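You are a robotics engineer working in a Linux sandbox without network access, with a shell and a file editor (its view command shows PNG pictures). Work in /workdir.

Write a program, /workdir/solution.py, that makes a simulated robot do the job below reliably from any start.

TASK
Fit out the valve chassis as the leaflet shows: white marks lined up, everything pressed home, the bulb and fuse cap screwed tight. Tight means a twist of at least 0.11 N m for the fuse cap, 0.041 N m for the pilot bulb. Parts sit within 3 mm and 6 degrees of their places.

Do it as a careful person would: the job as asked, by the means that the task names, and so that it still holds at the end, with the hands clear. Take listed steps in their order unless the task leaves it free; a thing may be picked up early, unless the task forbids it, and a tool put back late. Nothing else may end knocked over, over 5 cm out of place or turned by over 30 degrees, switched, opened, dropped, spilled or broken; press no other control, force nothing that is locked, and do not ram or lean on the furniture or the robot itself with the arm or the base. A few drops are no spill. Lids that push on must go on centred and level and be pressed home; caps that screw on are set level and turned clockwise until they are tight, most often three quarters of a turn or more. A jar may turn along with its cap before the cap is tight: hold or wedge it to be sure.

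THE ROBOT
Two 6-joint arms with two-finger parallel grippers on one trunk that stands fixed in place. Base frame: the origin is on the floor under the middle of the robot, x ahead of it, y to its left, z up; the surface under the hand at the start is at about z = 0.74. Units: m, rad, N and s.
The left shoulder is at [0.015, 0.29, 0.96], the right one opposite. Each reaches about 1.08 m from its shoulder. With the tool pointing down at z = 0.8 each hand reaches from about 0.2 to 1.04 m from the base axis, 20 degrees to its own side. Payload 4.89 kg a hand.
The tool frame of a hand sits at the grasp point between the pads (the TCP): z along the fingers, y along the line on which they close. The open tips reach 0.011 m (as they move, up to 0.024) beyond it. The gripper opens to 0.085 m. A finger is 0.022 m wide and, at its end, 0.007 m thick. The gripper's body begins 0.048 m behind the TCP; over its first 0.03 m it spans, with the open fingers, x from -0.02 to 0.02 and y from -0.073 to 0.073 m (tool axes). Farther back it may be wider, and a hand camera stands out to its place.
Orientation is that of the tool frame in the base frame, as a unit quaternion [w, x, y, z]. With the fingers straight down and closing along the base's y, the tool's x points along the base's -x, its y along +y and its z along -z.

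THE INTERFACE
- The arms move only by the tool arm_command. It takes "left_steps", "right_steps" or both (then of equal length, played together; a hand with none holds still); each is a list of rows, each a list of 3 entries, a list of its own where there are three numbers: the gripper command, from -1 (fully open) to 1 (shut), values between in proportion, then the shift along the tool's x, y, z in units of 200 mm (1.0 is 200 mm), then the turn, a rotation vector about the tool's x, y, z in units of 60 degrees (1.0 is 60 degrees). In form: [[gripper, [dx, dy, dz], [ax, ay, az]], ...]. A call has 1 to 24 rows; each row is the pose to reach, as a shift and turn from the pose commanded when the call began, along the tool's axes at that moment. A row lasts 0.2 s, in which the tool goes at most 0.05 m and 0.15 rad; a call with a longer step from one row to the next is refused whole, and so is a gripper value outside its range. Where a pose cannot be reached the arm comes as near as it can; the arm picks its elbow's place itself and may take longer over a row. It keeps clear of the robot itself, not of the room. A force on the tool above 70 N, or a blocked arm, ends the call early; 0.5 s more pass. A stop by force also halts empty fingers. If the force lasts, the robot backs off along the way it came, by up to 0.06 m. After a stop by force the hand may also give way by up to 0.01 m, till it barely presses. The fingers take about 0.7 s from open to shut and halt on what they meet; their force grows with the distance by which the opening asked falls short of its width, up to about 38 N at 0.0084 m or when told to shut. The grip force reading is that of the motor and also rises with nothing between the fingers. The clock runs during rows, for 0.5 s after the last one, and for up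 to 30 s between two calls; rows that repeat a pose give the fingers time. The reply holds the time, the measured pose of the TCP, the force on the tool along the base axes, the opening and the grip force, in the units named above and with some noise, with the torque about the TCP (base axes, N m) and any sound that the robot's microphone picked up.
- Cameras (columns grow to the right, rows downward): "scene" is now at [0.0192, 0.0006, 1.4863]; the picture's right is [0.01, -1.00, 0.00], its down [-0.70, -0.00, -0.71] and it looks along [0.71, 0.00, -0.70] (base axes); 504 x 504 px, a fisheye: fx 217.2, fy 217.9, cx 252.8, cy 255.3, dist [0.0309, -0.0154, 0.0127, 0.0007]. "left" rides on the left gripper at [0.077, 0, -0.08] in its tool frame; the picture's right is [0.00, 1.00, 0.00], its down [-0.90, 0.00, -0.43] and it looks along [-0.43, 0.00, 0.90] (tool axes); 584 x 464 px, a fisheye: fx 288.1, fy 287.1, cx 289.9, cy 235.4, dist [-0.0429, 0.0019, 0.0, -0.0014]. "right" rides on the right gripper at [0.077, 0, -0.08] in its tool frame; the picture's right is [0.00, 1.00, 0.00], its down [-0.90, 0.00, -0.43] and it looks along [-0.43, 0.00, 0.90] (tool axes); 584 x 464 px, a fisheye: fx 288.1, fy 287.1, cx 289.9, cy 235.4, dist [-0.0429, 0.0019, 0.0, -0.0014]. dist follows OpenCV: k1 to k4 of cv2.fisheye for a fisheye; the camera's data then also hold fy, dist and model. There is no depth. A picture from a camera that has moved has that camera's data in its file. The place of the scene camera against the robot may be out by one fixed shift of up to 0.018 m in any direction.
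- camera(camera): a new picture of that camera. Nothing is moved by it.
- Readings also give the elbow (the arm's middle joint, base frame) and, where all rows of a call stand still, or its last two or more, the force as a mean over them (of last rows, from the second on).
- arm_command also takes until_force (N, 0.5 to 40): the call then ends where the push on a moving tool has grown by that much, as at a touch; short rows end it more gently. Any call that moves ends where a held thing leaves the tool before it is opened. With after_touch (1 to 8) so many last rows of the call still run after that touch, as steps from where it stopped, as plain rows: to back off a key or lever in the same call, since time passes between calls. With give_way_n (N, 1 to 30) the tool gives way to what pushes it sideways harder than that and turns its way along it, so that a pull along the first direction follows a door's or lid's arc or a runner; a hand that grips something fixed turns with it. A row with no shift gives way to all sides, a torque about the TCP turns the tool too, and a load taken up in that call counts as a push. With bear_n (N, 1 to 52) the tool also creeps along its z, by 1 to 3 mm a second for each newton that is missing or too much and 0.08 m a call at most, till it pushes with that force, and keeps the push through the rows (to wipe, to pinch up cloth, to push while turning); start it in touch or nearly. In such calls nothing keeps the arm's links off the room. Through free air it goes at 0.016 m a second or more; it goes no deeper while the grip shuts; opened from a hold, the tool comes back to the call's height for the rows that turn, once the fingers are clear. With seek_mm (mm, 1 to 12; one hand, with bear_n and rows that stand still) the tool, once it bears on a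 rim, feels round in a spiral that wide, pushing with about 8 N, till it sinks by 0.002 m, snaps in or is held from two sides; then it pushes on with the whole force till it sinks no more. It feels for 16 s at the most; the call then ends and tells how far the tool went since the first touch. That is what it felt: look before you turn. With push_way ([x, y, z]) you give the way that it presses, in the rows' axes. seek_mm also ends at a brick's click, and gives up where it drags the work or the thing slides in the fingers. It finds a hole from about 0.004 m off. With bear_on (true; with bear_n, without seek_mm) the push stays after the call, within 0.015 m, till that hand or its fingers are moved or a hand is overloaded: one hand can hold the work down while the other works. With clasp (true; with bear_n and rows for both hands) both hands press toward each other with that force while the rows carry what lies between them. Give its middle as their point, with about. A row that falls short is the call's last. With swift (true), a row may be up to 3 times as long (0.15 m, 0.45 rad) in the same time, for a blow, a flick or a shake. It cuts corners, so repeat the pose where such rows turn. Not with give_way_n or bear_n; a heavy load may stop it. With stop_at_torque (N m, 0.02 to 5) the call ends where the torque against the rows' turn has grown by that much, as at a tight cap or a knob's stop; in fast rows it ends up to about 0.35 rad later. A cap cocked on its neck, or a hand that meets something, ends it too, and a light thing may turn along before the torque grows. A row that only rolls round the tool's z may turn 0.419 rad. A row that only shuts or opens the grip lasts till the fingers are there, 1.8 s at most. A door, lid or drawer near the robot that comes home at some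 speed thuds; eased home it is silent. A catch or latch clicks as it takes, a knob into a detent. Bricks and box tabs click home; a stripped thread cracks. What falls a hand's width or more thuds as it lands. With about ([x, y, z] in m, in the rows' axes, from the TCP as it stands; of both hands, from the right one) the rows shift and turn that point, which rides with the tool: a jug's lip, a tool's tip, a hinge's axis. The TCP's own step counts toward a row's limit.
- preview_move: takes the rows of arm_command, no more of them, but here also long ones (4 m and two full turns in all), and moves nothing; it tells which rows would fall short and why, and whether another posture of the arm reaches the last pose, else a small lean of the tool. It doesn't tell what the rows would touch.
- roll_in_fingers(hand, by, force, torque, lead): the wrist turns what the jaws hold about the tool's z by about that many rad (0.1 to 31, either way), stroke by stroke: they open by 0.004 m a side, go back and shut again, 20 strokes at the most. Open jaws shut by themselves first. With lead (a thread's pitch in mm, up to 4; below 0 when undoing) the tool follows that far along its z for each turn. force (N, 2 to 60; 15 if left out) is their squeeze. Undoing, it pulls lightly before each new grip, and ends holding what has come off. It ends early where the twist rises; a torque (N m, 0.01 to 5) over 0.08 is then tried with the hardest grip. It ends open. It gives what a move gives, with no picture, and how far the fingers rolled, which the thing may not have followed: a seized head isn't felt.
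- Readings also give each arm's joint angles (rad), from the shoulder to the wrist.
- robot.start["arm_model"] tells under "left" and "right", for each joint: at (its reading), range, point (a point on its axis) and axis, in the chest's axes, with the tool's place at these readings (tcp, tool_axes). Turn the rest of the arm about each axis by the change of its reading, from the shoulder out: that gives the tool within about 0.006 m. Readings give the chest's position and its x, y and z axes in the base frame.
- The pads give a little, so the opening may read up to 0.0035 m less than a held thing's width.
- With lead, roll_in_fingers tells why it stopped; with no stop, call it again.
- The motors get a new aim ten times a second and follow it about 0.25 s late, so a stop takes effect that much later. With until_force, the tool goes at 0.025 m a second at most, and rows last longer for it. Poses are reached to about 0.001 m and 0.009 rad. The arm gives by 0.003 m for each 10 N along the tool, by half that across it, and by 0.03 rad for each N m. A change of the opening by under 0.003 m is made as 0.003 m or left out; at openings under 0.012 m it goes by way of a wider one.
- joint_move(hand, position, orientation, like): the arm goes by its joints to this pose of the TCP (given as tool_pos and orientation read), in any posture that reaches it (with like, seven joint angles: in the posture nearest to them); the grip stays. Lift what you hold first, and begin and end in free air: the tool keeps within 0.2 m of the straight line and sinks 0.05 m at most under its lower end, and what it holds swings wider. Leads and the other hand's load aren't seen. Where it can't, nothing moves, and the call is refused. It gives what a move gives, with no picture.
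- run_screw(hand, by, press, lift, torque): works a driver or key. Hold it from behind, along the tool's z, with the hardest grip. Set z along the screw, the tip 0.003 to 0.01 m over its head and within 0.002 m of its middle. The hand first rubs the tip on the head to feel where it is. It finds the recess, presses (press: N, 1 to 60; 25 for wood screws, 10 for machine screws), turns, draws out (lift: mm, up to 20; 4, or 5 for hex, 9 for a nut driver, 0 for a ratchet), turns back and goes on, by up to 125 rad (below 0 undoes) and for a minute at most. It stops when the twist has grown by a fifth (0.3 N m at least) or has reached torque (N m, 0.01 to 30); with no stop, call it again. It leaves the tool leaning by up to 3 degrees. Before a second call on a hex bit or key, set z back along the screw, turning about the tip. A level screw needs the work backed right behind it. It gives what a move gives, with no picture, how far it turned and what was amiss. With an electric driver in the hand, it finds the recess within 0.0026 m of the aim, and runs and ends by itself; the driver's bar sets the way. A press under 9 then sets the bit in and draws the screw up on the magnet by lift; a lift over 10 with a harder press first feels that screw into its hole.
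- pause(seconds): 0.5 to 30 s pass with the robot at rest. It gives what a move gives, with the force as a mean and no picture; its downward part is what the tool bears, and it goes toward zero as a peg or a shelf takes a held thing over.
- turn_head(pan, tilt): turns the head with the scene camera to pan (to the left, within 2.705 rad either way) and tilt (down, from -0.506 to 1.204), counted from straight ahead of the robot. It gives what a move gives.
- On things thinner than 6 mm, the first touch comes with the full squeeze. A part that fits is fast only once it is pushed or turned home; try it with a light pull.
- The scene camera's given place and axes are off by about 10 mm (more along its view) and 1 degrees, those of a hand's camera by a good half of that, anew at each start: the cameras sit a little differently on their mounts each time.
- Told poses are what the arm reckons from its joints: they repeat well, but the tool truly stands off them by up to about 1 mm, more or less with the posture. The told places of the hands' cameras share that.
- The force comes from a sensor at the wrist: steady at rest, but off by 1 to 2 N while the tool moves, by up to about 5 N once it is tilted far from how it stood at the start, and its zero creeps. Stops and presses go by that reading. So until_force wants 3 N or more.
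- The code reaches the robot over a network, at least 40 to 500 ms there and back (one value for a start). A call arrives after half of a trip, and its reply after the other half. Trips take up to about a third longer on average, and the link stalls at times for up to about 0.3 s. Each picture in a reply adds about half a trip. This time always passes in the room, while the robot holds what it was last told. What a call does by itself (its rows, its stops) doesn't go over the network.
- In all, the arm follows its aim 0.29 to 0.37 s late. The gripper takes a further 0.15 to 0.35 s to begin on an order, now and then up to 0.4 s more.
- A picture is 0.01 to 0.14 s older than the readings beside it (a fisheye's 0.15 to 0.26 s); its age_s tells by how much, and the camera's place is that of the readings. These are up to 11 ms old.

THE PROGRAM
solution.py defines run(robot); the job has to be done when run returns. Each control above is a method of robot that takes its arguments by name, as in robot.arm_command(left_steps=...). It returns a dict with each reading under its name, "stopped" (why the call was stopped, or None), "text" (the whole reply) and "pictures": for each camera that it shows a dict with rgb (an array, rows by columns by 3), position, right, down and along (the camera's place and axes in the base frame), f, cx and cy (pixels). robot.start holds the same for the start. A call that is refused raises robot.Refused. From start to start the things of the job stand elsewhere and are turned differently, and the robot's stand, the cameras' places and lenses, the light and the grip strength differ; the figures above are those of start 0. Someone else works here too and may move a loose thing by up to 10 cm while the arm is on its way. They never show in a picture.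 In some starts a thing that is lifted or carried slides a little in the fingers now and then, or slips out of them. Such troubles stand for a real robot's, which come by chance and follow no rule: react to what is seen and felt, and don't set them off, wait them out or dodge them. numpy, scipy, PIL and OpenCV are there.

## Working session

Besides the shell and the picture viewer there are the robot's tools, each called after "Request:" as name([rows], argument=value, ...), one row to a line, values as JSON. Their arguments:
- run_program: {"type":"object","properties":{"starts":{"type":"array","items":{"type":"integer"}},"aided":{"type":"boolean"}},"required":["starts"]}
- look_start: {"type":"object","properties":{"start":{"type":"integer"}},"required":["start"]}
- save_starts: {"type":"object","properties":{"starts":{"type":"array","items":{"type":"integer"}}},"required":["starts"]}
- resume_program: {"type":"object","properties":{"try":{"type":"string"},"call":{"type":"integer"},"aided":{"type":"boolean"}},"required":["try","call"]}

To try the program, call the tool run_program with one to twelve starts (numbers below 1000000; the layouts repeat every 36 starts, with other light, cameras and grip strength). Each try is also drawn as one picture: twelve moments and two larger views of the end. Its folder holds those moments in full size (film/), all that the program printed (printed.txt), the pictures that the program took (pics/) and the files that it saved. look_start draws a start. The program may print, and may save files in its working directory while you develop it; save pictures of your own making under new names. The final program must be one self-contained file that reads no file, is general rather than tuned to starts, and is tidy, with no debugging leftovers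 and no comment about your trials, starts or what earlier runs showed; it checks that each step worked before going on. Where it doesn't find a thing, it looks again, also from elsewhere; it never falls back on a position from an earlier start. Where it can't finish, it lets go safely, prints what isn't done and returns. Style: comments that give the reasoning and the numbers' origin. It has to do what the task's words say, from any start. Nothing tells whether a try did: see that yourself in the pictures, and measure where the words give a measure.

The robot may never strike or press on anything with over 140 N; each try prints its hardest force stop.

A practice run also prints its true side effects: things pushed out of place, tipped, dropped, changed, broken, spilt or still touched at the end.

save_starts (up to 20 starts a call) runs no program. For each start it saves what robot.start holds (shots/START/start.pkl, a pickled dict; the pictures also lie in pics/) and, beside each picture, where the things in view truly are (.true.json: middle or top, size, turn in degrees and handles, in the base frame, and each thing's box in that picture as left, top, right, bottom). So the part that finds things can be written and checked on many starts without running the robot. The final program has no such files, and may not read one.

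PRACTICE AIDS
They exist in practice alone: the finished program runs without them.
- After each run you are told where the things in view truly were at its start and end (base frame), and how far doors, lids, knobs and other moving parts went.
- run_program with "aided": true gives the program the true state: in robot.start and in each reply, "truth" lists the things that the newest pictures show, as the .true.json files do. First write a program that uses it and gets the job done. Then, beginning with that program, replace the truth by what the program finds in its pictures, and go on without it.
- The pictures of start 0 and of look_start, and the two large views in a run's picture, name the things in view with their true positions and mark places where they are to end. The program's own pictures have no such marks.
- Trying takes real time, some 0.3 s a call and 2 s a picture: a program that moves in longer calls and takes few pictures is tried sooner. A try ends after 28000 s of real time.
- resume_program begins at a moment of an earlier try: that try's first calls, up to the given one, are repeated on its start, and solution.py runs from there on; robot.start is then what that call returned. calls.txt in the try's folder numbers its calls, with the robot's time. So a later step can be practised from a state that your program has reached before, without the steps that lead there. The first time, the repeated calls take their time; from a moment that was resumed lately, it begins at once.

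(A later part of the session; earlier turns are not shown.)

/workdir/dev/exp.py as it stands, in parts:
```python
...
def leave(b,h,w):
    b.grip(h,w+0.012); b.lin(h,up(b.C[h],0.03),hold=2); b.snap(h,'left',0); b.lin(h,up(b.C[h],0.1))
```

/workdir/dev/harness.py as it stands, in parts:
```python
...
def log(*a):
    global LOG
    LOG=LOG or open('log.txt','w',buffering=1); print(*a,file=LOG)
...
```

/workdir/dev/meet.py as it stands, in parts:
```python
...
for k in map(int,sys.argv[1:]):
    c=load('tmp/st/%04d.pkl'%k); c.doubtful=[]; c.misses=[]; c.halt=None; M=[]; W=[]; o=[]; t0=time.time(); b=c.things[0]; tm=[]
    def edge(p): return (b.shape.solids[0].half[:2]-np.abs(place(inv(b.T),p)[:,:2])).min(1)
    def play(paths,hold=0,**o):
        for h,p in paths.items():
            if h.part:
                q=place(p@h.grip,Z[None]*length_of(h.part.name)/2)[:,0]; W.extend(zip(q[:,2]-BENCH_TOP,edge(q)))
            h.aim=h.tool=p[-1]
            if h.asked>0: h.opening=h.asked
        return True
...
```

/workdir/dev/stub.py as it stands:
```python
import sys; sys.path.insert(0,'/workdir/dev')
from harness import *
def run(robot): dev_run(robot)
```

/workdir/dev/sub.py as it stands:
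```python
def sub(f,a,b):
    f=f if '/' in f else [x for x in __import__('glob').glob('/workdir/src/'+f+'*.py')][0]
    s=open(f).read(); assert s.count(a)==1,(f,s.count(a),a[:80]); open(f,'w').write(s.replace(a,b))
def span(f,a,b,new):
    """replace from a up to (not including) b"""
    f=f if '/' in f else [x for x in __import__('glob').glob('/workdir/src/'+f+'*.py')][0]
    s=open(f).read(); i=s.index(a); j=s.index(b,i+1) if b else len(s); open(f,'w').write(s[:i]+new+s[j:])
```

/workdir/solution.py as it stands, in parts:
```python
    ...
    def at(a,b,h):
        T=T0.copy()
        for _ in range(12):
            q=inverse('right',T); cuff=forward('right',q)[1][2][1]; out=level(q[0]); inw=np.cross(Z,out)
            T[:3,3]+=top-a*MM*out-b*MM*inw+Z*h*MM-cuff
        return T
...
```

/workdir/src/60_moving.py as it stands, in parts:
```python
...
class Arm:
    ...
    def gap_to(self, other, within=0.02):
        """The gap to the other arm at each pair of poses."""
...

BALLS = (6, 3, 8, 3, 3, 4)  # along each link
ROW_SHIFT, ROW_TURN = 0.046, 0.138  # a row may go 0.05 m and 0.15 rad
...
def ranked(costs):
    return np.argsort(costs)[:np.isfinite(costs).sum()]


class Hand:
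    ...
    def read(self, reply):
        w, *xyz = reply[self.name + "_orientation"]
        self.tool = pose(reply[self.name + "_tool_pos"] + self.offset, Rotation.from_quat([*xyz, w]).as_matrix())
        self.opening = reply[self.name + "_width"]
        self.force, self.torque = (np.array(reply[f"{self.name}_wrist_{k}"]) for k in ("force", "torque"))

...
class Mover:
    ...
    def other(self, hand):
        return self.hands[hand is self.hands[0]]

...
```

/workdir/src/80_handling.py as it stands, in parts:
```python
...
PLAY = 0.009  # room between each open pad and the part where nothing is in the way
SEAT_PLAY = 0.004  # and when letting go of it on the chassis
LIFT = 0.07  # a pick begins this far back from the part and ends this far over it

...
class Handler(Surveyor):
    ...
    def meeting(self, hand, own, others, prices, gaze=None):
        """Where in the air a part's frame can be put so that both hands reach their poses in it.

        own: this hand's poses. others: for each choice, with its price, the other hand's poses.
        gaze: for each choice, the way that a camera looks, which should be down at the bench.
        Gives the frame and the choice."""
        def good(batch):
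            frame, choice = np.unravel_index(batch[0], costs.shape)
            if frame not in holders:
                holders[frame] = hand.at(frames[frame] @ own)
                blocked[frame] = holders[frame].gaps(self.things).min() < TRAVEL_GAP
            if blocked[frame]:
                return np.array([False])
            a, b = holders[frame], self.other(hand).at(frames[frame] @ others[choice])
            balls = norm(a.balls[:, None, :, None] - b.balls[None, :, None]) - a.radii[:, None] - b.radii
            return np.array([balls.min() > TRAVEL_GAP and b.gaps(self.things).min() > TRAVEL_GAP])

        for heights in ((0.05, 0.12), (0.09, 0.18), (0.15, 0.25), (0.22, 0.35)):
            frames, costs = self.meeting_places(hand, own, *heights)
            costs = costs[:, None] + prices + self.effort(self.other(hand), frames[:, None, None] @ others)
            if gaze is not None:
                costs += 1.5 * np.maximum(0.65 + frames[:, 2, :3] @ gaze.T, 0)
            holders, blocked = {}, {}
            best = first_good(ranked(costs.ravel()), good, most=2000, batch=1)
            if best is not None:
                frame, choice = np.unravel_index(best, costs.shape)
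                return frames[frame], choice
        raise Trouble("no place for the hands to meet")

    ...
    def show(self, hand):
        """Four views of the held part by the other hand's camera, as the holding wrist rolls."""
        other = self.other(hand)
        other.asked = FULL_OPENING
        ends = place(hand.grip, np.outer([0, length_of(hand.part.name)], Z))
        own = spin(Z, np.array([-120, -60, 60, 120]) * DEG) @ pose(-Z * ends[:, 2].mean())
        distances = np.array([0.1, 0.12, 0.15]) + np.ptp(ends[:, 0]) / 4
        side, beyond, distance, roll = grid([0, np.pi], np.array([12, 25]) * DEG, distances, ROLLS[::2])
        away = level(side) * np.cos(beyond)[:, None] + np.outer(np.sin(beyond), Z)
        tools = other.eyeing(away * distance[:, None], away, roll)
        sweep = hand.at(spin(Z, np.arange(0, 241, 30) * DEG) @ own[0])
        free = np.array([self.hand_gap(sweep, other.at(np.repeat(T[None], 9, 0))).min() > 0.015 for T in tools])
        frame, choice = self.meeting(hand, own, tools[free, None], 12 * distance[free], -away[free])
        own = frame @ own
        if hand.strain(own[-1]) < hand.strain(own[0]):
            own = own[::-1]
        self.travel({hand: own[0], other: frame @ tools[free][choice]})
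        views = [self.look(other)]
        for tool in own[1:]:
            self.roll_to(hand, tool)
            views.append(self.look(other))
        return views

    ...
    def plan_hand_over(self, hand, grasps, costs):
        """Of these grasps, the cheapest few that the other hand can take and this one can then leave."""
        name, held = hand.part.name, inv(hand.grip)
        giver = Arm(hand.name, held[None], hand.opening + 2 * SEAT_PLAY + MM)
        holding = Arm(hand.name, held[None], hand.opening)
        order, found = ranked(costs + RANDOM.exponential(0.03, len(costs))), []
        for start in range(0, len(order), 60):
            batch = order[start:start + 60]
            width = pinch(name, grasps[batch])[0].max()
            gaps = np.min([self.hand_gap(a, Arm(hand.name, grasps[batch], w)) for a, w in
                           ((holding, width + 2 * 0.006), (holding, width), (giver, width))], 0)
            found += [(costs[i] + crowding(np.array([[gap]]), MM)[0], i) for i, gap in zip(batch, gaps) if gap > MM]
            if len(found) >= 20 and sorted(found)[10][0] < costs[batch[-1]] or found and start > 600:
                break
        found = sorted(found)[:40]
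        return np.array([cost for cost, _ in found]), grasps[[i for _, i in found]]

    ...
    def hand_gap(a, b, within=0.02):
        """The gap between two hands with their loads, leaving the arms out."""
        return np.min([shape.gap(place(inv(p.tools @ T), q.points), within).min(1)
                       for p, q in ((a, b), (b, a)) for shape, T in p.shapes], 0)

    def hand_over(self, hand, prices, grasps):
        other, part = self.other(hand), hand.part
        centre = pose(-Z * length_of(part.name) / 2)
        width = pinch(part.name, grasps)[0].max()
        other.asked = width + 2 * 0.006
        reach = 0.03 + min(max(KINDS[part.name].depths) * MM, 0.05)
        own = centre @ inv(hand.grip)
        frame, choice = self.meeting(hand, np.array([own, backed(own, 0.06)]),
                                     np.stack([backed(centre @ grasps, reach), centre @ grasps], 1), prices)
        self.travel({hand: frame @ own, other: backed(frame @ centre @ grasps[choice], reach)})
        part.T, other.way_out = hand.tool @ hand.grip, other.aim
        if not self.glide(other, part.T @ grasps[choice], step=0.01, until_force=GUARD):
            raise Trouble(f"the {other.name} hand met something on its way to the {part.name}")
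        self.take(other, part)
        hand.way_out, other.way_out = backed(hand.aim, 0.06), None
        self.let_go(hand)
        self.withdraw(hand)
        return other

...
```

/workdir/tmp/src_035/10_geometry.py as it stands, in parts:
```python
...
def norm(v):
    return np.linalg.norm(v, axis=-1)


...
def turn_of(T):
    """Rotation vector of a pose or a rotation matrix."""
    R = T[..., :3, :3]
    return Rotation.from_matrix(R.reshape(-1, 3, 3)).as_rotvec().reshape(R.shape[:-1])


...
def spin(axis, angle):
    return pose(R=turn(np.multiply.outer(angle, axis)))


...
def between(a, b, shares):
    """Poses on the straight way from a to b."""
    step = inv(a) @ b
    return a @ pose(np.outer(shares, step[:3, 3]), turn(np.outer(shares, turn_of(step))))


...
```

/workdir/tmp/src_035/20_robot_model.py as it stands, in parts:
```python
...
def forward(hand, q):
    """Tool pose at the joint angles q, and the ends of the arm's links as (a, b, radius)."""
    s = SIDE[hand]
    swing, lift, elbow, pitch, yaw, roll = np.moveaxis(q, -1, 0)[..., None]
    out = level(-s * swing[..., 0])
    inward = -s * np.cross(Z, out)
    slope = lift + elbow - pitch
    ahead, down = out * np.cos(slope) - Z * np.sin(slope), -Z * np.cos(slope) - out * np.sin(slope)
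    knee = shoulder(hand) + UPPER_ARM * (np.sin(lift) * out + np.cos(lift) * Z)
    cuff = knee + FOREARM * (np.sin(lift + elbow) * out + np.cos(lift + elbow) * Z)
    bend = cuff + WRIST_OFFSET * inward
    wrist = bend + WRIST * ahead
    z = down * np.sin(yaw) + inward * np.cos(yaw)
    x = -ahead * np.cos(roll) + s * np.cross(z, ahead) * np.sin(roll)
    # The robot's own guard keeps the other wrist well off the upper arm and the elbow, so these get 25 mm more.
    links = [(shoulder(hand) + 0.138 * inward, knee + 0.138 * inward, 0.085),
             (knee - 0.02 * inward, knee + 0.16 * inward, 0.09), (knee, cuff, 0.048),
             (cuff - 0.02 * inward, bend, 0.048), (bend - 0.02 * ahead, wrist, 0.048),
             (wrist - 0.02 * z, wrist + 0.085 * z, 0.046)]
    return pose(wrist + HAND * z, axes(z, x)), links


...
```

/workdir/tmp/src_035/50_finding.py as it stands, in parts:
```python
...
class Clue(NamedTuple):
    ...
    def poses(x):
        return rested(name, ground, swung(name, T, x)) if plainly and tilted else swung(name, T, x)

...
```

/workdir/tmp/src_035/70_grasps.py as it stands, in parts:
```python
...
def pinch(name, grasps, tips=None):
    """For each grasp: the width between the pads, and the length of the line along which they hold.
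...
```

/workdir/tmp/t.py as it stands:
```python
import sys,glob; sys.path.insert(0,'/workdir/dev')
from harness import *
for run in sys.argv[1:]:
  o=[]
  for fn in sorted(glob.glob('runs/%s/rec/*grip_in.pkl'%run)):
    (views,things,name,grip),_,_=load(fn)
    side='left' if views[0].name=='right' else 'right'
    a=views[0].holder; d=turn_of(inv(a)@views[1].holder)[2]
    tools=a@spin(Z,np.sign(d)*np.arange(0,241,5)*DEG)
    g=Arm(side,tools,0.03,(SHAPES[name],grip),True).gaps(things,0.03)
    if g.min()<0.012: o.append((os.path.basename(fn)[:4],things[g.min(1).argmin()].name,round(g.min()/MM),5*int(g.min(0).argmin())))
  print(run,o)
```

```bash
cd /workdir; export OMP_NUM_THREADS=1; sed -i "s/views\[0\].name/views[0].hand/" tmp/t.py; python3 tmp/t.py 037_start{39,43,45} 035_start{38,51,42} > tmp/o1 & python3 tmp/t.py 037_start{47,50,54} 035_start{53,47,43} > tmp/o2; wait; cat tmp/o1 tmp/o2
cat > dev/vforce.py <<'E'
"""vforce.py RUN..: calls that end with a large force outside the seat work"""
import sys,re,numpy as np
for run in sys.argv[1:]:
    seat=False; o=[]; L=open('runs/%s/log.txt'%run).read().split('\n')
    for i,l in enumerate(L):
        if l.startswith('# bring_over'): seat=True
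        if l.startswith(('## FIT','!!')): seat=False
        if l[:1].isdigit():
            F=[np.linalg.norm(eval(x)) for x in re.findall(r'F(\[[^\]]*\])',l)]
            if F and max(F)>9 and not seat or 'leant' in l:
                nxt=next((x for x in L[i:] if x.startswith(('# ','!!')) and x.split()[1] not in ('refresh','plan_pick')),'')
                o.append('%s:%.0fN(%s)'%(l.split()[0],max(F),nxt[2:14].strip()))
    print(run,*o)
E
python3 dev/vforce.py 034_start{51,53,55,38,41,42} 035_start{38,51,42,53,47,43} 037_start{39,43,45,47,50,54}
```

```text
037_start39 [('0069', 'small valve', 5, 145), ('0086', 'chassis', -2, 90), ('0132', 'rack', 12, 120), ('0192', 'rack', 7, 130), ('0429', 'rack', 11, 105), ('0623', 'output valve', 8, 155)]
037_start43 [('0069', 'chassis', 10, 145), ('0277', 'coil', 6, 130), ('0375', 'chassis', 11, 155), ('0853', 'small knob', 2, 120), ('0958', 'bench', 12, 135)]
037_start45 [('0083', 'small valve', 6, 90), ('0142', 'small valve', 10, 110), ('0157', 'chassis', -7, 120), ('0265', 'rack', 1, 120), ('0386', 'rack', 11, 120), ('0461', 'chassis', -1, 90), ('0524', 'chassis', 8, 145), ('0808', 'chassis', 11, 145)]
035_start38 [('1034', 'can', -8, 160)]
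035_start51 []
035_start42 []
037_start47 [('0069', 'can', 7, 115), ('0200', 'chassis', 10, 95), ('0380', 'can', 11, 105), ('0754', 'fuse', 9, 115)]
037_start50 [('0069', 'rack', -2, 115), ('0211', 'chassis', 9, 135), ('0328', 'chassis', 1, 145), ('0446', 'chassis', 6, 100), ('0566', 'small valve', -6, 115), ('0613', 'capacitor', -11, 110), ('0785', 'rack', 4, 105)]
037_start54 [('0191', 'chassis', -3, 100), ('0250', 'chassis', 4, 130), ('0281', 'small valve', 6, 140), ('0433', 'chassis', 5, 145), ('0479', 'rack', 12, 0), ('0710', 'can', 11, 115), ('1033', 'can', 7, 145)]
035_start53 [('0070', 'chassis', 9, 105)]
035_start47 []
035_start43 [('0525', 'small valve', 1, 20), ('0825', 'coil', 10, 215)]
034_start51
034_start53
034_start55
034_start38
034_start41
034_start42
035_start38
035_start51
035_start42
035_start53
035_start47
035_start43
037_start39 312:2N(hand_over le) 313:2N(hand_over le) 314:2N(hand_over le)
037_start43
037_start45
037_start47
037_start50 557:38N(hand_over le)
037_start54 186:9N(grip_in outp) 188:10N(grip_in outp) 376:9N(grip_in smal) 377:11N(grip_in smal) 379:10N(grip_in smal) 381:11N(grip_in smal) 383:10N(grip_in smal) 385:10N(hand_over le) 386:10N(hand_over le) 391:10N(hand_over le) 392:9N(hand_over le) 403:11N(hand_over ri) 404:11N(hand_over ri) 405:11N(hand_over ri) 406:12N(hand_over ri) 407:13N(hand_over ri) 418:9N(hand_over le) 419:11N(hand_over le) 424:11N(hand_over le) 425:11N(hand_over le) 472:10N(grip_in smal) 474:9N(grip_in smal) 476:10N(grip_in smal) 478:10N(grip_in smal) 537:9N(grip_in coil) 541:9N(hand_over le) 547:9N(hand_over le) 622:9N(grip_in coil) 623:9N(grip_in coil) 625:9N(grip_in coil) 682:9N(grip_in can) 701:9N(grip_in can) 760:9N(grip_in can) 777:10N(grip_in can) 779:9N(grip_in can) 781:10N(grip_in can) 783:10N(grip_in can)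 838:9N(hand_over ri) 911:11N(hand_over le) 912:10N(hand_over le) 917:10N(hand_over le) 918:10N(hand_over le) 1032:9N(grip_in hood)
```

```bash
cd /workdir; export OMP_NUM_THREADS=1 OPENBLAS_NUM_THREADS=1; grep -n "def between" -B1 -A8 src/10_geometry.py; grep -n "def backed" -A5 src/*.py; cat src/75_surveying.py
```

```text
89-
90:def between(a, b, shares):
91-    """Poses on the straight way from a to b."""
92-    step = inv(a) @ b
93-    return a @ pose(np.outer(shares, step[:3, 3]), turn(np.outer(shares, turn_of(step))))
94-
95-
96-def backed(tools, distance):
97-    return tools @ pose(-Z * distance)
98-
src/10_geometry.py:96:def backed(tools, distance):
src/10_geometry.py-97-    return tools @ pose(-Z * distance)
src/10_geometry.py-98-
src/10_geometry.py-99-
src/10_geometry.py-100-# ---------------------------------------------------------------- shapes
src/10_geometry.py-101-# One description of each thing serves to find it, to measure it and to keep clear of it.


# ---------------------------------------------------------------- keeping track of the bench

class Surveyor(Mover):
    """Finds the bench and what is on it, and keeps that knowledge fresh."""

    def __init__(self, robot):
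        super().__init__(robot)
        self.chassis, self.ground = None, None
        self.loose, self.fitted = [], []  # parts that lie about, and those on the chassis; all are in things as well
        self.wanted = Counter(name for name, _ in JOB)  # how many of each kind aren't fitted yet
        self.strays = set()  # the kinds that may lie on the chassis: once one was held, or wasn't found elsewhere

    def forget(self, part):
        self.loose.remove(part)
        self.things.remove(part)

    def get_bearings(self):
        """Find the bench, the chassis and the leaflet from well in front of where things stand."""
        views = [self.view_of(hand, self.robot.start["pictures"][hand.name]) for hand in self.hands]
        for x, y, z in ((0.52, 0.17, 1.05), (0.55, 0.35, 1.12), (0.6, 0.17, 1.15)):
            self.travel({h: pose([x, y * SIDE[h.name], z], axes(X / 5 - Z, -X)) for h in self.hands})
            views += [self.look(hand) for hand in self.hands]
            bench = find_bench(views)
            if bench is None:
                continue
            things = [bench]
            for name in ("chassis", "leaflet"):
                things.append(find_furniture([Sight(v, things) for v in views], Ground(things), name))
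                if things[-1] is None:
                    break
            else:
                self.chassis, things[2].shape, self.things = things[1], LEAFLET_STAND, things
                return views
        raise Trouble("the chassis and the leaflet aren't both to be seen")

    def rolled_views(self, hand):
        """Views of the chassis for finding a camera's mount.

        Four differ by a roll of the wrist alone, which shows where the camera is from the tool's
        axis. Two more, over the chassis's ends, tell a turned camera from a turned chassis."""
        centre = self.chassis.T[:3, 3] + Z * (SOCKET_TOP + 5) * MM
        slant, heading, distance = grid(np.arange(0, 41, 10) * DEG, np.arange(12) * 30 * DEG, [0.125, 0.16])
        away = level(heading) * np.sin(slant)[:, None] + np.outer(np.cos(slant), Z)
        q = inverse(hand.name, pose(centre + away * distance[:, None], axes(-away, -X)))
        q = np.repeat(q[:, None], 4, 1)
        q[..., 5] = np.array([-135, -45, 45, 135]) * DEG
        tools = forward(hand.name, np.nan_to_num(q, nan=3.0))[0]
        best = first_good(ranked(hand.strain(tools).mean(1) + slant + distance), lambda batch: np.array(
            [hand.at(T).gaps(self.things, 0.04).min() > 0.035 for T in tools[batch]]), batch=1)
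        if best is None:
            raise Trouble(f"the {hand.name} hand can't get over the chassis")
        self.travel({hand: tools[best, 0]})
        views = [self.look(hand)]
        for tool in tools[best, 1:]:
            self.roll_to(hand, tool)
            views.append(self.look(hand))
        for end in (-0.12, 0.12):
            views += self.look_at({hand: centre + end * self.chassis.T[:3, 0] + Z * 0.01}, 0.2)
        return views

    def roll_to(self, hand, tool):
        """Rows that only roll may be three times as long as others."""
        angle = turn_of(inv(hand.aim) @ tool)[2]
        count = int(abs(angle) / 0.35) + 1
        if not self.play({hand: hand.aim @ spin(Z, angle * np.arange(1, count + 1) / count)}, hold=2):
            raise Trouble("stopped in a roll: " + self.halt)

    def look_at(self, points, distance, shun=()):
        """A view of each hand's point; both at once where the arms leave each other room."""
        goals = {hand: self.vantage(hand, point, distance, shun) for hand, point in points.items()}
        goals = {hand: T for hand, T in goals.items() if T is not None}
        together = len(goals) == 2 and self.clearance([goals[h][None] for h in self.hands])[0] > 0.012
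        views = []
        for group in [goals] if together else [{hand: T} for hand, T in goals.items()]:
            self.travel(group)
            views += [self.look(hand) for hand in group]
        return views

    def calibrate_cameras(self, earlier):
        """Find each camera's true mount, and bring both arms to one frame: that of the chassis they both see."""
        seen, views = {}, list(earlier)
        for hand in self.hands:
            for _ in range(3):
                own = self.rolled_views(hand)
                mount, seen[hand], support = calibrate(own, self.chassis)
                if support.mean() > 0.68:
                    break
                self.chassis.T = self.chassis_in(own).T
            else:
                raise Trouble(f"the {hand.name} camera's pictures don't fit the chassis")
            hand.mount, self.chassis.T, views = mount, seen[hand], views + own
        self.chassis.T = between(*seen.values(), [0.5])[0]
        self.chassis.T[2, 3] = BENCH_TOP
        for hand in self.hands:
            hand.offset = self.chassis.T[:3, 3] - seen[hand][:3, 3]
            hand.aim = pose(hand.offset) @ hand.aim
            for view in views:
                if view.hand == hand.name:
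                    view.camera = pose(hand.offset) @ view.tool @ hand.mount
        return views

    def chassis_in(self, views):
        things = [t for t in self.things if t.name in ("bench", "leaflet")]
        chassis = find_furniture([Sight(v, things) for v in views], Ground(things), "chassis")
        if chassis is None:
            raise Trouble("the chassis isn't to be seen")
        return chassis

    def check_chassis(self):
        """See whether the chassis still stands where it did; if not, find it anew, with all that is on it."""
        hand = next(hand for hand in self.hands if not hand.part)
        views = []
        for end in (-0.1, 0.1):
            views += self.look_at({hand: place(self.chassis.T, np.array([[end, -0.03, 0.05]]))[0]}, 0.3)
        T, support = fitted_upright(views, self.chassis, self.things)
        if support < 0.45:
            found = self.chassis_in(views)
            carried = [Thing(t.name, t.shape, found.T @ inv(self.chassis.T) @ t.T) for t in self.fitted]
            T, support = fitted_upright(views, found, carried)
        if support < 0.45:
            raise Trouble("the chassis can't be made out")
        move = T @ inv(self.chassis.T)
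        if norm(T[:3, 3] - self.chassis.T[:3, 3]) > 2 * MM or norm(turn_of(move)) > 0.7 * DEG:
            for thing in [self.chassis] + self.fitted:
                thing.T = move @ thing.T
            self.ground = Ground(self.things)

    def sweep(self, shift=(0, 0)):
        """Views from above of all the bench within reach of the chassis: they overlap by about half."""
        centre = self.chassis.T[:3, 3] + [*shift, 0.01]
        views = []
        for x, y in ((-0.15, 0.17), (-0.13, 0.4), (0.03, 0.42), (0.17, 0.4), (0.17, 0.22), (0.02, 0.22), (0.15, 0.06)):
            views += self.look_at({h: centre + [x, y * SIDE[h.name], 0] for h in self.hands}, 0.25)
        return views

    def survey(self):
        views = self.calibrate_cameras(self.get_bearings())
        close = self.sweep()
        self.things[0] = find_bench(views[:4] + close) or self.things[0]
        sights = [Sight(v, self.things) for v in close + views[-12::2]]
        for name in ("rack", "board"):
            thing = find_furniture(sights, Ground(self.things[:2]), name)
            if thing:
                thing.T = fitted_upright([s.view for s in sights if norm(s.eye - thing.middle) < 0.33], thing,
                                         self.things)[0]
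                self.things.append(thing)
                for sight in sights:
                    sight.add(thing, 0.5 * MM)
        self.ground = Ground(self.things)
        self.find_missing(sights)

    def find_missing(self, sights, near=None):
        held = [hand.part for hand in self.hands if hand.part]
        missing = self.wanted - Counter(part.name for part in self.loose + held)
        for name in CLUES:
            if missing[name]:
                found = find_parts(sights, self.ground, name, missing[name], near, name in self.strays)
                self.loose += found
                self.things += found

    def refresh(self, views, point, radius=0.11):
        """Check the loose parts near the point against fresh views; look there for those that are missing."""
        if not views:
            return
        near = [part for part in self.loose if norm(part.middle - point) < radius]
        near.sort(key=lambda part: -part.middle[2])  # the tall ones may hide the low ones
        sights = [Sight(v, [t for t in self.things if t not in near]) for v in views]
        for part in near:
            # A part that these views hardly show is left as it was; so is a leaning one that is still there.
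            find = weighed(sights, part.name, part.T)
            if find.pixels > 0.12 * part.shape.skin[3] * (290 / 0.2) ** 2:
                if lies_plainly(part.name, self.ground, part.T):
                    find = weighed(sights, part.name, adjusted(sights, self.ground, part.name, part.T, 0.5, 600, True))
                if find.worth < 0.5:
                    self.forget(part)
                    continue
                part.T = find.T
            for sight in sights:
                sight.add(part, 1.5 * MM)
        self.find_missing(sights, (point, radius + 0.1))

    def look_over(self, point):
        """Look at a place on the bench from two sides, and take in what lies there now."""
        point, views = np.append(point[:2], self.ground.under(point) + 0.02), []
        hand = self.hands[int(point[1] < 0)]
        hand = self.other(hand) if hand.part else hand
        for _ in range(2):
            views += self.look_at({hand: point}, 0.24, shun=[v.camera[:3, 3] for v in views])
        self.refresh(views, point, 0.17)

    def search(self):
        """Go over the whole bench again, from other places than before, and find all loose parts anew."""
        views = self.sweep(RANDOM.uniform(-0.06, 0.06, 2))
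        for part in list(self.loose):
            self.forget(part)
        self.find_missing([Sight(v, self.things) for v in views])
```

```bash
cd /workdir; export OMP_NUM_THREADS=1 OPENBLAS_NUM_THREADS=1; python3 - <<'E'
import sys; sys.path.insert(0,'dev')
from sub import *
sub('10','''def backed(tools, distance):''','''def swept(tools):
    """Poses on the way through all of these, at most 15 mm and 15 degrees apart."""
    ways = inv(tools[:-1]) @ tools[1:]
    counts = np.ceil(np.maximum(norm(ways[:, :3, 3]) / 0.015, norm(turn_of(ways)) / (15 * DEG)) - 1e-6)
    return np.concatenate([between(a, b, np.arange(n) / n) for a, b, n in zip(tools, tools[1:], counts)] + [tools[-1:]])


def backed(tools, distance):''')
sub('20','''    # The robot's own guard keeps the other wrist well off the upper arm and the elbow, so these get 25 mm more.
''','''    # The robot's own guard keeps the other wrist well off the upper arm and the elbow, so these get 25 mm more.
    # The forearm is as thick as its housings all along: it touches things 66 mm from its axis.
''')
sub('20',"(knee, cuff, 0.048),","(knee, cuff + 0.005 * inward, 0.068),")
sub('20',"(cuff - 0.02 * inward, bend, 0.048)","(cuff + 0.05 * inward, bend, 0.048)")
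sub('60',"BALLS = (6, 3, 8, 3, 3, 4)","BALLS = (6, 3, 9, 4, 5, 4)")
sub('75',"[hand.at(T).gaps(self.things, 0.04).min() > 0.035 for T in tools[batch]]","[hand.at(swept(T)).gaps(self.things, 0.04).min() > 0.03 for T in tools[batch]]")
sub('80','''        own: this hand's poses. others: for each choice, with its price, the other hand's poses.''','''        own: the poses that this hand goes through. others: for each choice, with its price, those of the other hand.''')
sub('80',"holders[frame] = hand.at(frames[frame] @ own)","holders[frame] = hand.at(frames[frame] @ swept(own))")
sub('80',"self.other(hand).at(frames[frame] @ others[choice])","self.other(hand).at(frames[frame] @ swept(others[choice]))")
sub('80',"own = spin(Z, np.array([-120, -60, 60, 120]) * DEG) @","own = spin(Z, np.arange(-120, 121, 60) * DEG) @")
sub('80','''        sweep = hand.at(spin(Z, np.arange(0, 241, 30) * DEG) @ own[0])
        free = np.array([self.hand_gap(sweep, other.at(np.repeat(T[None], 9, 0))).min() > 0.015 for T in tools])
''','''        sweep = hand.at(swept(own))
        free = np.array([self.hand_gap(sweep, other.at(T[None])).min() > 0.015 for T in tools])
''')
sub('80',"        own = frame @ own\n","        own = frame @ own[[0, 1, 3, 4]]\n")
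span('80','''        """Of these grasps, the cheapest few''','''            found += [(costs[i]''','''        """Of these grasps, the cheapest few that the other hand can take and this one can then leave."""
        name, held = hand.part.name, inv(hand.grip)
        order, found = ranked(costs + RANDOM.exponential(0.03, len(costs))), []
        for start in range(0, len(order), 60):
            batch = order[start:start + 60]
            width, dearest, gaps = pinch(name, grasps[batch])[0].max(), costs[batch[-1]], np.ones(len(batch))
            # Each hand's opening, and how far back it is: as both hold, as the taker comes, and as the giver goes.
            stages = ([(hand.opening, 0, width, 0)] + [(hand.opening, 0, width + 2 * AIR_PLAY, d) for d in STEPS_BACK]
                      + [(hand.opening + 2 * SEAT_PLAY + MM, d, width, 0) for d in STEPS_BACK])
            for giver, gone, taker, due in stages:
                if len(batch):
                    gaps = np.minimum(gaps, self.hand_gap(Arm(hand.name, backed(held, gone)[None], giver), Arm(
                        hand.name, backed(grasps[batch], due), taker)) - (gone + due) / 20)
                    batch, gaps = batch[gaps > MM], gaps[gaps > MM]
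''')
sub('80',"for i, gap in zip(batch, gaps) if gap > MM]","for i, gap in zip(batch, gaps)]")
sub('80',"sorted(found)[10][0] < costs[batch[-1]] or","sorted(found)[10][0] < dearest or")
sub('80',"other.asked = width + 2 * 0.006","other.asked = width + 2 * AIR_PLAY")
sub('80',"SEAT_PLAY = 0.004  # and when letting go of it on the chassis\n","""AIR_PLAY = 0.006  # and when taking it from the other hand
SEAT_PLAY = 0.004  # and when letting go of it
STEPS_BACK = (0, 0.02, 0.04, 0.06)  # at which a hand's way to or from the other is tested; its camera is 30 mm thick
""")
f='/workdir/dev/meet.py'
sub(f,"""        for h,p in paths.items():
            if h.part:""","""        who=[x.name for x in traceback.extract_stack()[::-1] if x.name not in ('play','glide','stay','withdraw','<module>')][0]
        if who!='set_jaws' and who in ('travel','roll_to','hand_over'):
            n=max(map(len,paths.values())); P=[swept(np.concatenate([h.aim[None],paths[h]])) if h in paths else h.aim[None] for h in c.hands]
            g=min(h.at(p,True).gaps(c.things).min() for h,p in zip(c.hands,P))
            P=[np.concatenate([h.aim[None],paths[h]]) if h in paths else np.repeat(h.aim[None],n+1,0) for h in c.hands]
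            A=[Arm(h.name,p,h.opening if h.part else max(h.opening,h.asked)) for h,p in zip(c.hands,P)]; ga=A[0].gap_to(A[1]).min()
            if g<0.008 and (who!='travel' or g<0.002) or ga<0.001: O.append('%s/%s t%.0f a%.0f'%(name[:7],who,g/MM,ga/MM))
        for h,p in paths.items():
            if h.part:""")
sub(f,"M=[]; W=[]; o=[];","M=[]; W=[]; O=o=[];")
E
python3 dev/meet.py 3 > tmp/o1 & python3 dev/meet.py 14 > tmp/o2; wait; cat tmp/o1 tmp/o2
```

```text
Traceback (most recent call last):
  File "/workdir/dev/meet.py", line 29, in <module>
    c.meeting=meeting; c.play({h:h.rest[None] for h in c.hands})
                       ~~~~~~^^^^^^^^^^^^^^^^^^^^^^^^^^^^^^^^^^^
  File "/workdir/dev/meet.py", line 11, in play
    who=[x.name for x in traceback.extract_stack()[::-1] if x.name not in ('play','glide','stay','withdraw','<module>')][0]
        ~~~~~~~~~~~~~~~~~~~~~~~~~~~~~~~~~~~~~~~~~~~~~~~~~~~~~~~~~~~~~~~~~~~~~~~~~~~~~~~~~~~~~~~~~~~~~~~~~~~~~~~~~~~~~~~~^^^
IndexError: list index out of range
Traceback (most recent call last):
  File "/workdir/dev/meet.py", line 29, in <module>
    c.meeting=meeting; c.play({h:h.rest[None] for h in c.hands})
                       ~~~~~~^^^^^^^^^^^^^^^^^^^^^^^^^^^^^^^^^^^
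  File "/workdir/dev/meet.py", line 11, in play
    who=[x.name for x in traceback.extract_stack()[::-1] if x.name not in ('play','glide','stay','withdraw','<module>')][0]
        ~~~~~~~~~~~~~~~~~~~~~~~~~~~~~~~~~~~~~~~~~~~~~~~~~~~~~~~~~~~~~~~~~~~~~~~~~~~~~~~~~~~~~~~~~~~~~~~~~~~~~~~~~~~~~~~~^^^
IndexError: list index out of range
```

```bash
cd /workdir; export OMP_NUM_THREADS=1 OPENBLAS_NUM_THREADS=1; sed -i "s/'withdraw','<module>')/'withdraw')/" dev/meet.py; python3 dev/meet.py 3 > tmp/o1 & python3 dev/meet.py 14 > tmp/o2; wait; cat tmp/o1 tmp/o2
```

```text
3 meet 43 h [ 69.  82. 105.] edge [159. 190. 221.] | rows 1967 h [ 77. 104. 188.] edge [ 63. 110. 195.] cpu 117 meet 24 max 10.1 []
14 meet 44 h [ 66.  80. 105.] edge [131. 195. 237.] | rows 1823 h [ 73. 102. 173.] edge [ 81. 119. 197.] cpu 130 meet 51 max 18.5 []
```

```bash
cd /workdir; export OMP_NUM_THREADS=1 OPENBLAS_NUM_THREADS=1; (python3 dev/meet.py 0 2 5 7 > tmp/o1 2>&1 &) ; (python3 dev/meet.py 9 11 13 18 > tmp/o2 2>&1 &) ; python3 dev/vlog.py 037_start47; for s in 39 43 45 54; do python3 dev/vlog.py 037_start$s | grep "!\|^fuse\|knob\|kno\|kn \|hood\|^can"; done
```

```text
037_start47 
rectifier N50 L g.49 >R g.69 c.85 47.0 47.0 47.0 [snap] x-0.4 
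capacitor N107 L g.62 c.84 !the capacitor has moved in! g.71 c.84 45.7 45.7 45.7 [snap] x0.4 
output va N165 L g.42 >R g.65 c.79 !the output valve has moved! g.72 c.83 46.2 46.2 46.2 [snap] x-0.5 
output va N239 L g.46 >R g.68 c.78 46.4 46.4 46.4 [snap] x-0.5 
small val N298 L g.57 nomark >R g.65 c.82 46.5 46.5 46.5 [snap] x-0.6 
small val N360 L g.53 nomark >R g.62 c.77 57.0 57.0 !the small valve stopped +2! g.63 c.79 45.9 45.9 45.9 [snap] x-0.5 
small val N435 !the fuse cap isn't where i! L g.56 nomark >R g.76 c.75 49.4 49.4 49.4 [snap] x-0.4 
coil N494 L g.47 >R g.67 c.80 52.9 52.9 46.2 46.2 46.2 [snap] x-0.3 
coil N558 L g.55 >R g.66 c.80 45.9 45.9 45.9 [snap] x-0.5 
can N615 R g.64 h0.1 >L g.65 c.80 40.5 40.5 40.5 [snap] x-0.4 
can N676 !the can isn't where it was! R g.63 h0.0 >L g.82 c.79 40.5 40.5 40.5 [snap] x-0.3 
can N735 L g.62 h-0.6 >R g.88 c.72 40.4 40.4 40.4 [snap] x-0.7 
bulb N807 R !a bulb had to be shifted f! R g.82 >L g.56 c.68 55.6 55.6 50.4 50.4 rrrrrrTTx-0.6 
fuse N902 L c.76 39.8 39.8 39.8 x-0.5 
hood N927 L g.45 h0.1 >R g.59 c.74 46.1 46.1 46.1 [snap] x-0.7 
fuse cap N987 R c.64 61.2 61.2 56.5 56.5 rrrrrrTTx-0.6 
small kno N1039 R c.73 54.1 47.2 47.2 [snap] x-0.5 
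small kno N1080 R !the small knob left the ri! R c.61 45.3 45.3 45.3 [snap] x-0.5 
tuning kn N1134 R c.62 54.1 47.4 47.4 [snap] x-0.3 
can N585 R g.58 h0.2 >L g.84 c.76 40.7 40.7 40.7 [snap] x0.3 
can N646 L g.66 h2.1 >R g.83 c.80 54.2 54.2 54.7 54.7 53.9 53.9 46.3 46.3 46.3 [snap] x-0.7 
can N715 L g.64 h1.7 >R g.83 c.85 41.1 41.1 41.1 [snap] x-0.8 
fuse N851 L c.68 40.0 40.0 40.0 x0.2 
hood N877 R g.69 h0.1 >L g.53 c.75 45.7 45.7 45.7 [snap] x0.6 
fuse cap N937 L c.72 60.7 60.7 56.2 56.2 rrrrrrTTx0.3 
small kno N990 L g.59 h-0.0 >R g.64 c.82 44.7 44.7 44.7 [snap] x-0.4 
small kno N1047 R c.87 45.3 45.3 45.3 [snap] x-0.6 
tuning kn N1076 R c.66 54.1 54.0 54.9 54.8 55.6 55.4 55.8 55.8 54.8 46.8 46.8 [snap] x-0.6 
rectifier N49 R g.51 >L g.37 !the rectifier can't be mad! g.56 c.74 46.4 46.4 46.4 [snap] x0.0 
small val N412 L g.64 nomark >R g.62 c.87 !the small valve has moved! g.69 c.87 46.6 46.6 46.6 [snap] x-0.5 
can N636 R g.60 h-0.0 >L g.72 c.77 40.3 40.3 40.3 [snap] x-0.6 
can N699 R g.52 h-0.3 >L g.87 c.82 40.3 40.3 40.3 [snap] x-0.5 
can N755 R g.56 h-0.3 >L g.89 c.90 40.9 40.9 40.9 [snap] x-0.6 
fuse N895 R c.80 39.9 39.9 39.9 x-0.6 
hood N921 R g.64 h0.1 >L g.48 c.78 44.9 44.9 44.9 [snap] x-0.4 
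fuse cap N976 R c.70 60.9 60.9 56.4 56.4 rrrrrrTTx-0.6 
small kno N1028 R c.80 45.2 45.2 45.2 [snap] x-0.4 
small kno N1061 R c.90 54.0 47.1 47.1 [snap] x-0.3 
tuning kn N1100 R c.91 53.3 47.0 47.0 [snap] x-0.2 
capacitor N107 L g.59 >R g.81 c.83 !the capacitor has moved in! g.82 c.85 46.3 46.3 46.3 [snap] x0.2 
can N615 R g.68 h2.0 >L g.85 c.80 40.4 40.4 40.4 [snap] x-0.3 
can N691 !the can isn't where it was! L g.65 h1.8 >R g.89 c.76 54.1 54.1 40.4 40.4 40.4 [snap] x-0.0 
can N768 R g.64 h-0.3 >L g.77 >R g.86 c.80 40.1 40.1 40.1 [snap] x-0.0 
fuse N919 R c.77 39.9 39.9 39.9 x-0.3 
hood N944 L g.55 h1.9 >R g.66 >L g.59 c.79 45.1 45.1 45.1 [snap] x-0.2 
fuse cap N1017 R c.69 60.7 60.7 56.2 56.2 rrrrrrTTx-0.3 
small kno N1069 R c.79 53.8 47.7 47.7 [snap] x0.3 
small kno N1107 R c.68 44.8 44.8 44.8 [snap] x0.3 
tuning kn N1137 R c.66 51.8 46.3 46.3 [snap] x0.2 
can N670 R g.69 h-0.2 >L g.74 c.75 40.9 40.9 40.9 [snap] x-0.6 
can N748 R g.69 h0.5 >L g.84 c.77 55.0 55.0 41.3 41.3 41.3 [snap] x-0.8 
can N810 R g.65 h-0.1 >L g.80 c.84 40.8 40.8 40.8 [snap] x0.0 
fuse N968 R c.77 40.3 40.3 40.3 x-0.5 
hood N994 R g.66 h0.0 >L g.62 c.77 46.7 46.7 46.7 [snap] x-0.4 
fuse cap N1051 L c.75 60.9 60.9 56.1 56.1 rrrrrrTTx-0.8 
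small kno N1103 R c.78 53.2 46.2 46.2 [snap] x0.1 
small kno N1144 R c.79 53.3 53.0 54.2 53.9 54.4 54.0 54.5 47.0 47.0 [snap] x-0.1 
tuning kn N1207 R c.72 53.8 47.6 47.6 [snap] x0.2 
```

```bash
cd /workdir; awk '/^435 /,/^446 /' runs/037_start47/log.txt | cut -c1-220; echo; awk '/^1080 /,/^1103 /' runs/037_start47/log.txt | cut -c1-220
```

```text
435 t895.3 2   r p[632.4, 28.6, 904.3] F[-0.2, 0.7, -0.1] M[-0.1, -0.01, -0.02] w0.0 g34
# press_top small valve[632.9, 30.0, 819.0] -> -0.461 cpu 0.2
## FIT small valve (124, 0) t 895.3 N 435
# plan_pick small valve[700.9, 528.8, 753.9] -> (1.71 left <[-13.8, 0.0, 17.0] z[1.0, -0.0, -0.0]> 0.047) cpu 0.2
# plan_pick fuse cap[719.6, 526.3, 762.1] -> (0.275 left <[-8.8, 5.1, 35.1] z[0.612, -0.354, -0.707]> 0.038) cpu 1.7
# plan_pick fuse cap[719.6, 526.3, 762.1] -> (0.275 left <[-8.8, 5.1, 35.1] z[0.612, -0.354, -0.707]> 0.038) cpu 1.5
436 t904.0 20   l p[778.9, 528.7, 842.2] F[-0.7, -0.4, 1.4] M[0.04, -0.12, 0.0] w85.1 g0 r p[478.9, -500.0, 1020.0] F[0.4, 1.2, 0.2] M[-0.14, 0.08, -0.02] w0.0 g35
437 camera left
# refresh  -> None cpu 0.3
# pick_up TROUBLE the fuse cap isn't where it was seen
!! small valve: the fuse cap isn't where it was seen
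# plan_pick small valve[702.0, 529.7, 754.1] -> (1.61 left <[-13.8, 0.0, 22.0] z[1.0, -0.0, -0.0]> 0.047) cpu 0.1
# plan_pick small valve[702.0, 529.7, 754.1] -> (1.61 left <[-13.8, 0.0, 22.0] z[1.0, -0.0, -0.0]> 0.047) cpu 0.1
438 t907.5 6   l p[764.3, 507.2, 828.1] F[-0.5, -1.3, 1.8] M[0.19, -0.12, -0.02] w85.1 g0 r p[479.8, -499.9, 1020.3] F[0.0, 1.1, 0.8] M[-0.13, 0.03, -0.02] w0.0 g34
439 camera left
# found fuse cap[622.7, 474.2, 757.6]
# refresh  -> None cpu 0.3
# plan_pick small valve[702.1, 530.0, 754.1] -> (1.63 left <[-13.8, 0.0, 22.0] z[1.0, -0.0, -0.0]> 0.047) cpu 0.1
440 t912.0 14   l p[694.3, 519.2, 838.5] F[-0.4, -0.8, 1.1] M[0.13, -0.08, 0.0] w47.2 g0 r p[480.6, -500.3, 1020.5] F[-0.1, 0.7, 0.1] M[-0.08, 0.0, -0.02] w0.0 g34
441 camera left
# refresh  -> None cpu 0.4
# located small valve[701.1, 530.0, 754.5] -> <[680.9, 497.5, 754.2] z[0.535, 0.845, -0.005]> cpu 0.2
442 t914.1 1   l p[692.2, 516.7, 808.5] F[0.2, -0.7, 1.4] M[0.11, 0.02, 0.01] w47.2 g0
443 t916.5 5 {'until_force': 6}  l p[692.8, 516.7, 768.8] F[-0.2, -1.6, 0.6] M[0.2, -0.03, 0.01] w47.2 g0
444 t918.0 1   l p[692.8, 516.6, 768.7] F[0.2, -1.5, 0.7] M[0.2, 0.03, 0.0] w32.3 g0
445 t919.8 1   l p[692.8, 516.6, 768.8] F[-0.1, -1.7, 0.5] M[0.22, -0.01, 0.0] w29.0 g0
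446 t921.3 1   l p[692.8, 516.7, 768.8] F[-0.3, -1.5, 1.0] M[0.2, -0.02, 0.0] w28.1 g46

1080 t2337.7 2   r p[566.7, 29.3, 848.4] F[0.3, 0.9, -0.4] M[-0.12, 0.03, 0.0] w0.0 g37
# press_top small knob[566.9, 30.0, 793.0] -> -0.461 cpu 0.6
## FIT small knob (62, -66) t 2337.7 N 1080
# plan_pick small knob[626.8, -384.8, 748.8] -> (3.47 right <[-0.0, -10.5, 32.7] z[0.0, 0.5, -0.866]> 0.043) cpu 0.1
# plan_pick small knob[626.8, -384.8, 748.8] -> (3.47 right <[-0.0, -10.5, 32.7] z[0.0, 0.5, -0.866]> 0.043) cpu 0.1
1081 t2344.6 16   l p[479.8, 500.2, 1020.5] F[-0.2, -2.6, -0.3] M[0.35, -0.01, 0.02] w85.1 g0 r p[623.5, -310.3, 801.6] F[3.4, 0.8, 0.4] M[-0.05, 0.36, -0.13] w0.0 g37
1082 camera right
# refresh  -> None cpu 0.1
# plan_pick small knob[627.5, -384.8, 748.8] -> (3.5 right <[-2.7, -10.2, 32.7] z[0.129, 0.483, -0.866]> 0.043) cpu 0.1
1083 t2348.8 13   l p[479.6, 500.3, 1020.4] F[-0.7, -2.2, 0.3] M[0.31, -0.09, 0.01] w85.1 g0 r p[623.2, -430.2, 833.6] F[-0.7, 1.3, 0.2] M[-0.18, -0.06, -0.05] w43.2 g0
1084 camera right
# refresh  -> None cpu 0.1
# located small knob[626.7, -385.4, 748.8] -> <[626.3, -386.1, 739.9] z[-0.0, -0.0, 1.0]> cpu 0.2
1085 t2350.5 1   r p[622.7, -416.9, 806.9] F[-0.8, 0.5, 0.2] M[-0.08, -0.1, -0.03] w43.2 g0
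1086 t2353.0 4 {'until_force': 6}  r p[625.2, -396.9, 772.4] F[-0.7, 1.0, 0.6] M[-0.18, -0.08, -0.03] w43.2 g0
1087 t2354.5 1   r p[625.2, -396.9, 772.3] F[-0.9, 1.2, 0.3] M[-0.17, -0.11, -0.04] w28.4 g0
1088 t2356.3 1   r p[625.2, -396.9, 772.3] F[-1.0, 1.1, 0.2] M[-0.16, -0.13, -0.05] w25.1 g0
1089 t2357.7 1   r p[625.2, -396.9, 772.4] F[-0.8, 1.1, 0.5] M[-0.17, -0.09, -0.03] w24.8 g46
1090 t2359.2 3   r p[625.2, -396.9, 784.1] F[-0.5, 0.9, -0.8] M[-0.07, -0.06, -0.04] w24.8 g46
1091 t2360.8 3   r p[625.7, -396.7, 842.0] F[-0.3, 0.4, -0.5] M[-0.03, -0.05, -0.02] w24.8 g46
# pick_up small knob[626.3, -386.1, 748.9] -> right cpu 1.0
1092 t2367.3 24   l p[640.2, -248.9, 824.7] F[-2.0, -3.5, -1.8] M[0.29, -0.36, 0.43] w85.1 g0 r p[674.2, -322.7, 823.7] F[1.6, 0.7, -1.5] M[0.03, 0.21, 0.26] w24.8 g45
1093 t2368.4 1   l p[640.3, -248.9, 824.9] F[-1.8, -3.5, -2.0] M[0.28, -0.37, 0.43] w85.1 g0 r p[674.2, -322.7, 823.9] F[1.5, 0.4, -1.4] M[0.04, 0.21, 0.23] w24.8 g46
1094 camera left
1095 t2370.6 5   r p[674.0, -322.8, 823.9] F[2.0, 0.8, -1.9] M[0.07, 0.27, 0.31] w24.8 g46
1096 camera left
1097 t2373.4 8   r p[674.4, -322.7, 823.9] F[1.7, 0.7, -1.7] M[0.06, 0.25, 0.25] w0.0 g35 STOP stopped in row 8 (right hand): the held thing left the tool; the commanded pose is now the measured one
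1098 t2375.6 0 {'seconds': 1.5}  l p[640.2, -248.9, 824.9] F[-1.8, -3.4, -1.6] M[0.28, -0.33, 0.41] w85.1 g0 r p[674.4, -322.7, 823.8] F[1.7, 0.6, -1.9] M[0.08, 0.27, 0.24] w0.0 g34
# make_ready TROUBLE the small knob left the right hand
!! small knob: the small knob left the right hand
1099 t2381.6 24   l p[481.3, 500.0, 1020.3] F[-0.3, -2.1, 0.3] M[0.3, -0.05, -0.01] w85.1 g0 r p[722.7, -330.2, 913.0] F[0.9, 1.1, -0.2] M[-0.17, 0.13, 0.08] w0.0 g34
1100 t2382.7 1   l p[481.2, 500.0, 1020.4] F[-0.4, -2.1, 0.3] M[0.29, -0.07, 0.0] w85.1 g0 r p[722.6, -330.6, 913.0] F[0.3, 1.4, 0.0] M[-0.2, 0.05, 0.08] w0.0 g34
1101 camera right
1102 t2385.4 7   l p[480.1, 500.7, 1020.4] F[-0.8, -2.8, -0.5] M[0.41, -0.12, 0.0] w85.1 g0 r p[707.2, -248.2, 914.0] F[2.5, 0.1, -1.4] M[-0.1, 0.33, -0.13] w0.0 g34
1103 camera right
```

```bash
cd /workdir; cat src/00_head.py; cat dev/build.py; sleep 420; cat tmp/o1 tmp/o2
```

```text
"""Fit out the valve chassis as its leaflet shows.

The two hand cameras are calibrated on the chassis, and every part on the bench is found by
fitting its shape to the pictures. Then, in the leaflet's order, each part is picked up, measured
in the hand by the other hand's camera (its white mark too), handed over until it is held by its
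top, and felt into its seat. It is pressed until it snaps or screwed until the twist stops the
wrist, and a touch on its top checks that it is home. After a trouble the program looks again and
goes on from what it finds.
"""

import glob
s=''.join(open(f).read() for f in sorted(glob.glob('/workdir/src/[0-9]*.py')))
open('/workdir/solution.py','w').write(s); compile(s,'solution.py','exec')
L=s.split('\n'); print(len(L),'lines; long:',[(i+1,len(l)) for i,l in enumerate(L) if len(l)>120])
0 meet 45 h [ 70.  84. 107.] edge [148. 200. 238.] | rows 1906 h [ 78. 105. 183.] edge [ 94. 145. 200.] cpu 102 meet 12 max 1.1 []
2 meet 44 h [69. 83. 98.] edge [139. 187. 234.] | rows 1886 h [ 75. 100. 182.] edge [107. 133. 200.] cpu 81 meet 12 max 0.6 []
5 meet 39 h [72. 83. 98.] edge [145. 212. 265.] | rows 1655 h [ 75.  94. 182.] edge [ 79. 134. 219.] cpu 108 meet 24 max 13.1 []
7 meet 40 h [72. 82. 96.] edge [146. 214. 256.] | rows 1655 h [ 77.  98. 173.] edge [110. 147. 219.] cpu 85 meet 17 max 7.8 []
9 meet 40 h [ 67.  82. 100.] edge [149. 200. 246.] | rows 1755 h [ 76. 100. 174.] edge [ 93. 137. 215.] cpu 86 meet 10 max 0.5 ['can/roll_to t7 a20', 'can/roll_to t7 a20', 'can/roll_to t7 a20']
11 meet 44 h [69. 81. 93.] edge [178. 216. 258.] | rows 1881 h [ 72.  93. 177.] edge [127. 177. 225.] cpu 119 meet 32 max 21.1 []
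13 meet 38 h [66. 80. 94.] edge [158. 199. 252.] | rows 1534 h [ 69.  96. 183.] edge [129. 162. 211.] cpu 87 meet 9 max 0.5 []
18 meet 46 h [ 71.  92. 110.] edge [137. 196. 242.] | rows 1739 h [ 79. 104. 169.] edge [ 75. 124. 198.] cpu 87 meet 10 max 0.5 []
```

```bash
cd /workdir; python3 - <<'E'
import sys; sys.path.insert(0,'dev')
from sub import *
span('00',"The two hand cameras",'"""\n',"""The two hand cameras are calibrated on the chassis, and every part on the bench is found by
fitting its shape to the pictures. Then, in the leaflet's order, each part is picked up, measured
in the hand by the other hand's camera (its white mark too), handed over until it is held by its
top, and felt into its seat; one that stood upright and has no key goes there directly. It is
pressed until it snaps or screwed until the twist stops the wrist, and a touch on its top checks
that it is home. After a trouble the program looks again and goes on from what it finds.
""")
E
python3 dev/build.py; cp solution.py tmp/solution_039.py; rm -rf tmp/src_039; cp -r src tmp/src_039; cp dev/stub.py solution.py
```

```text
2716 lines; long: []
```

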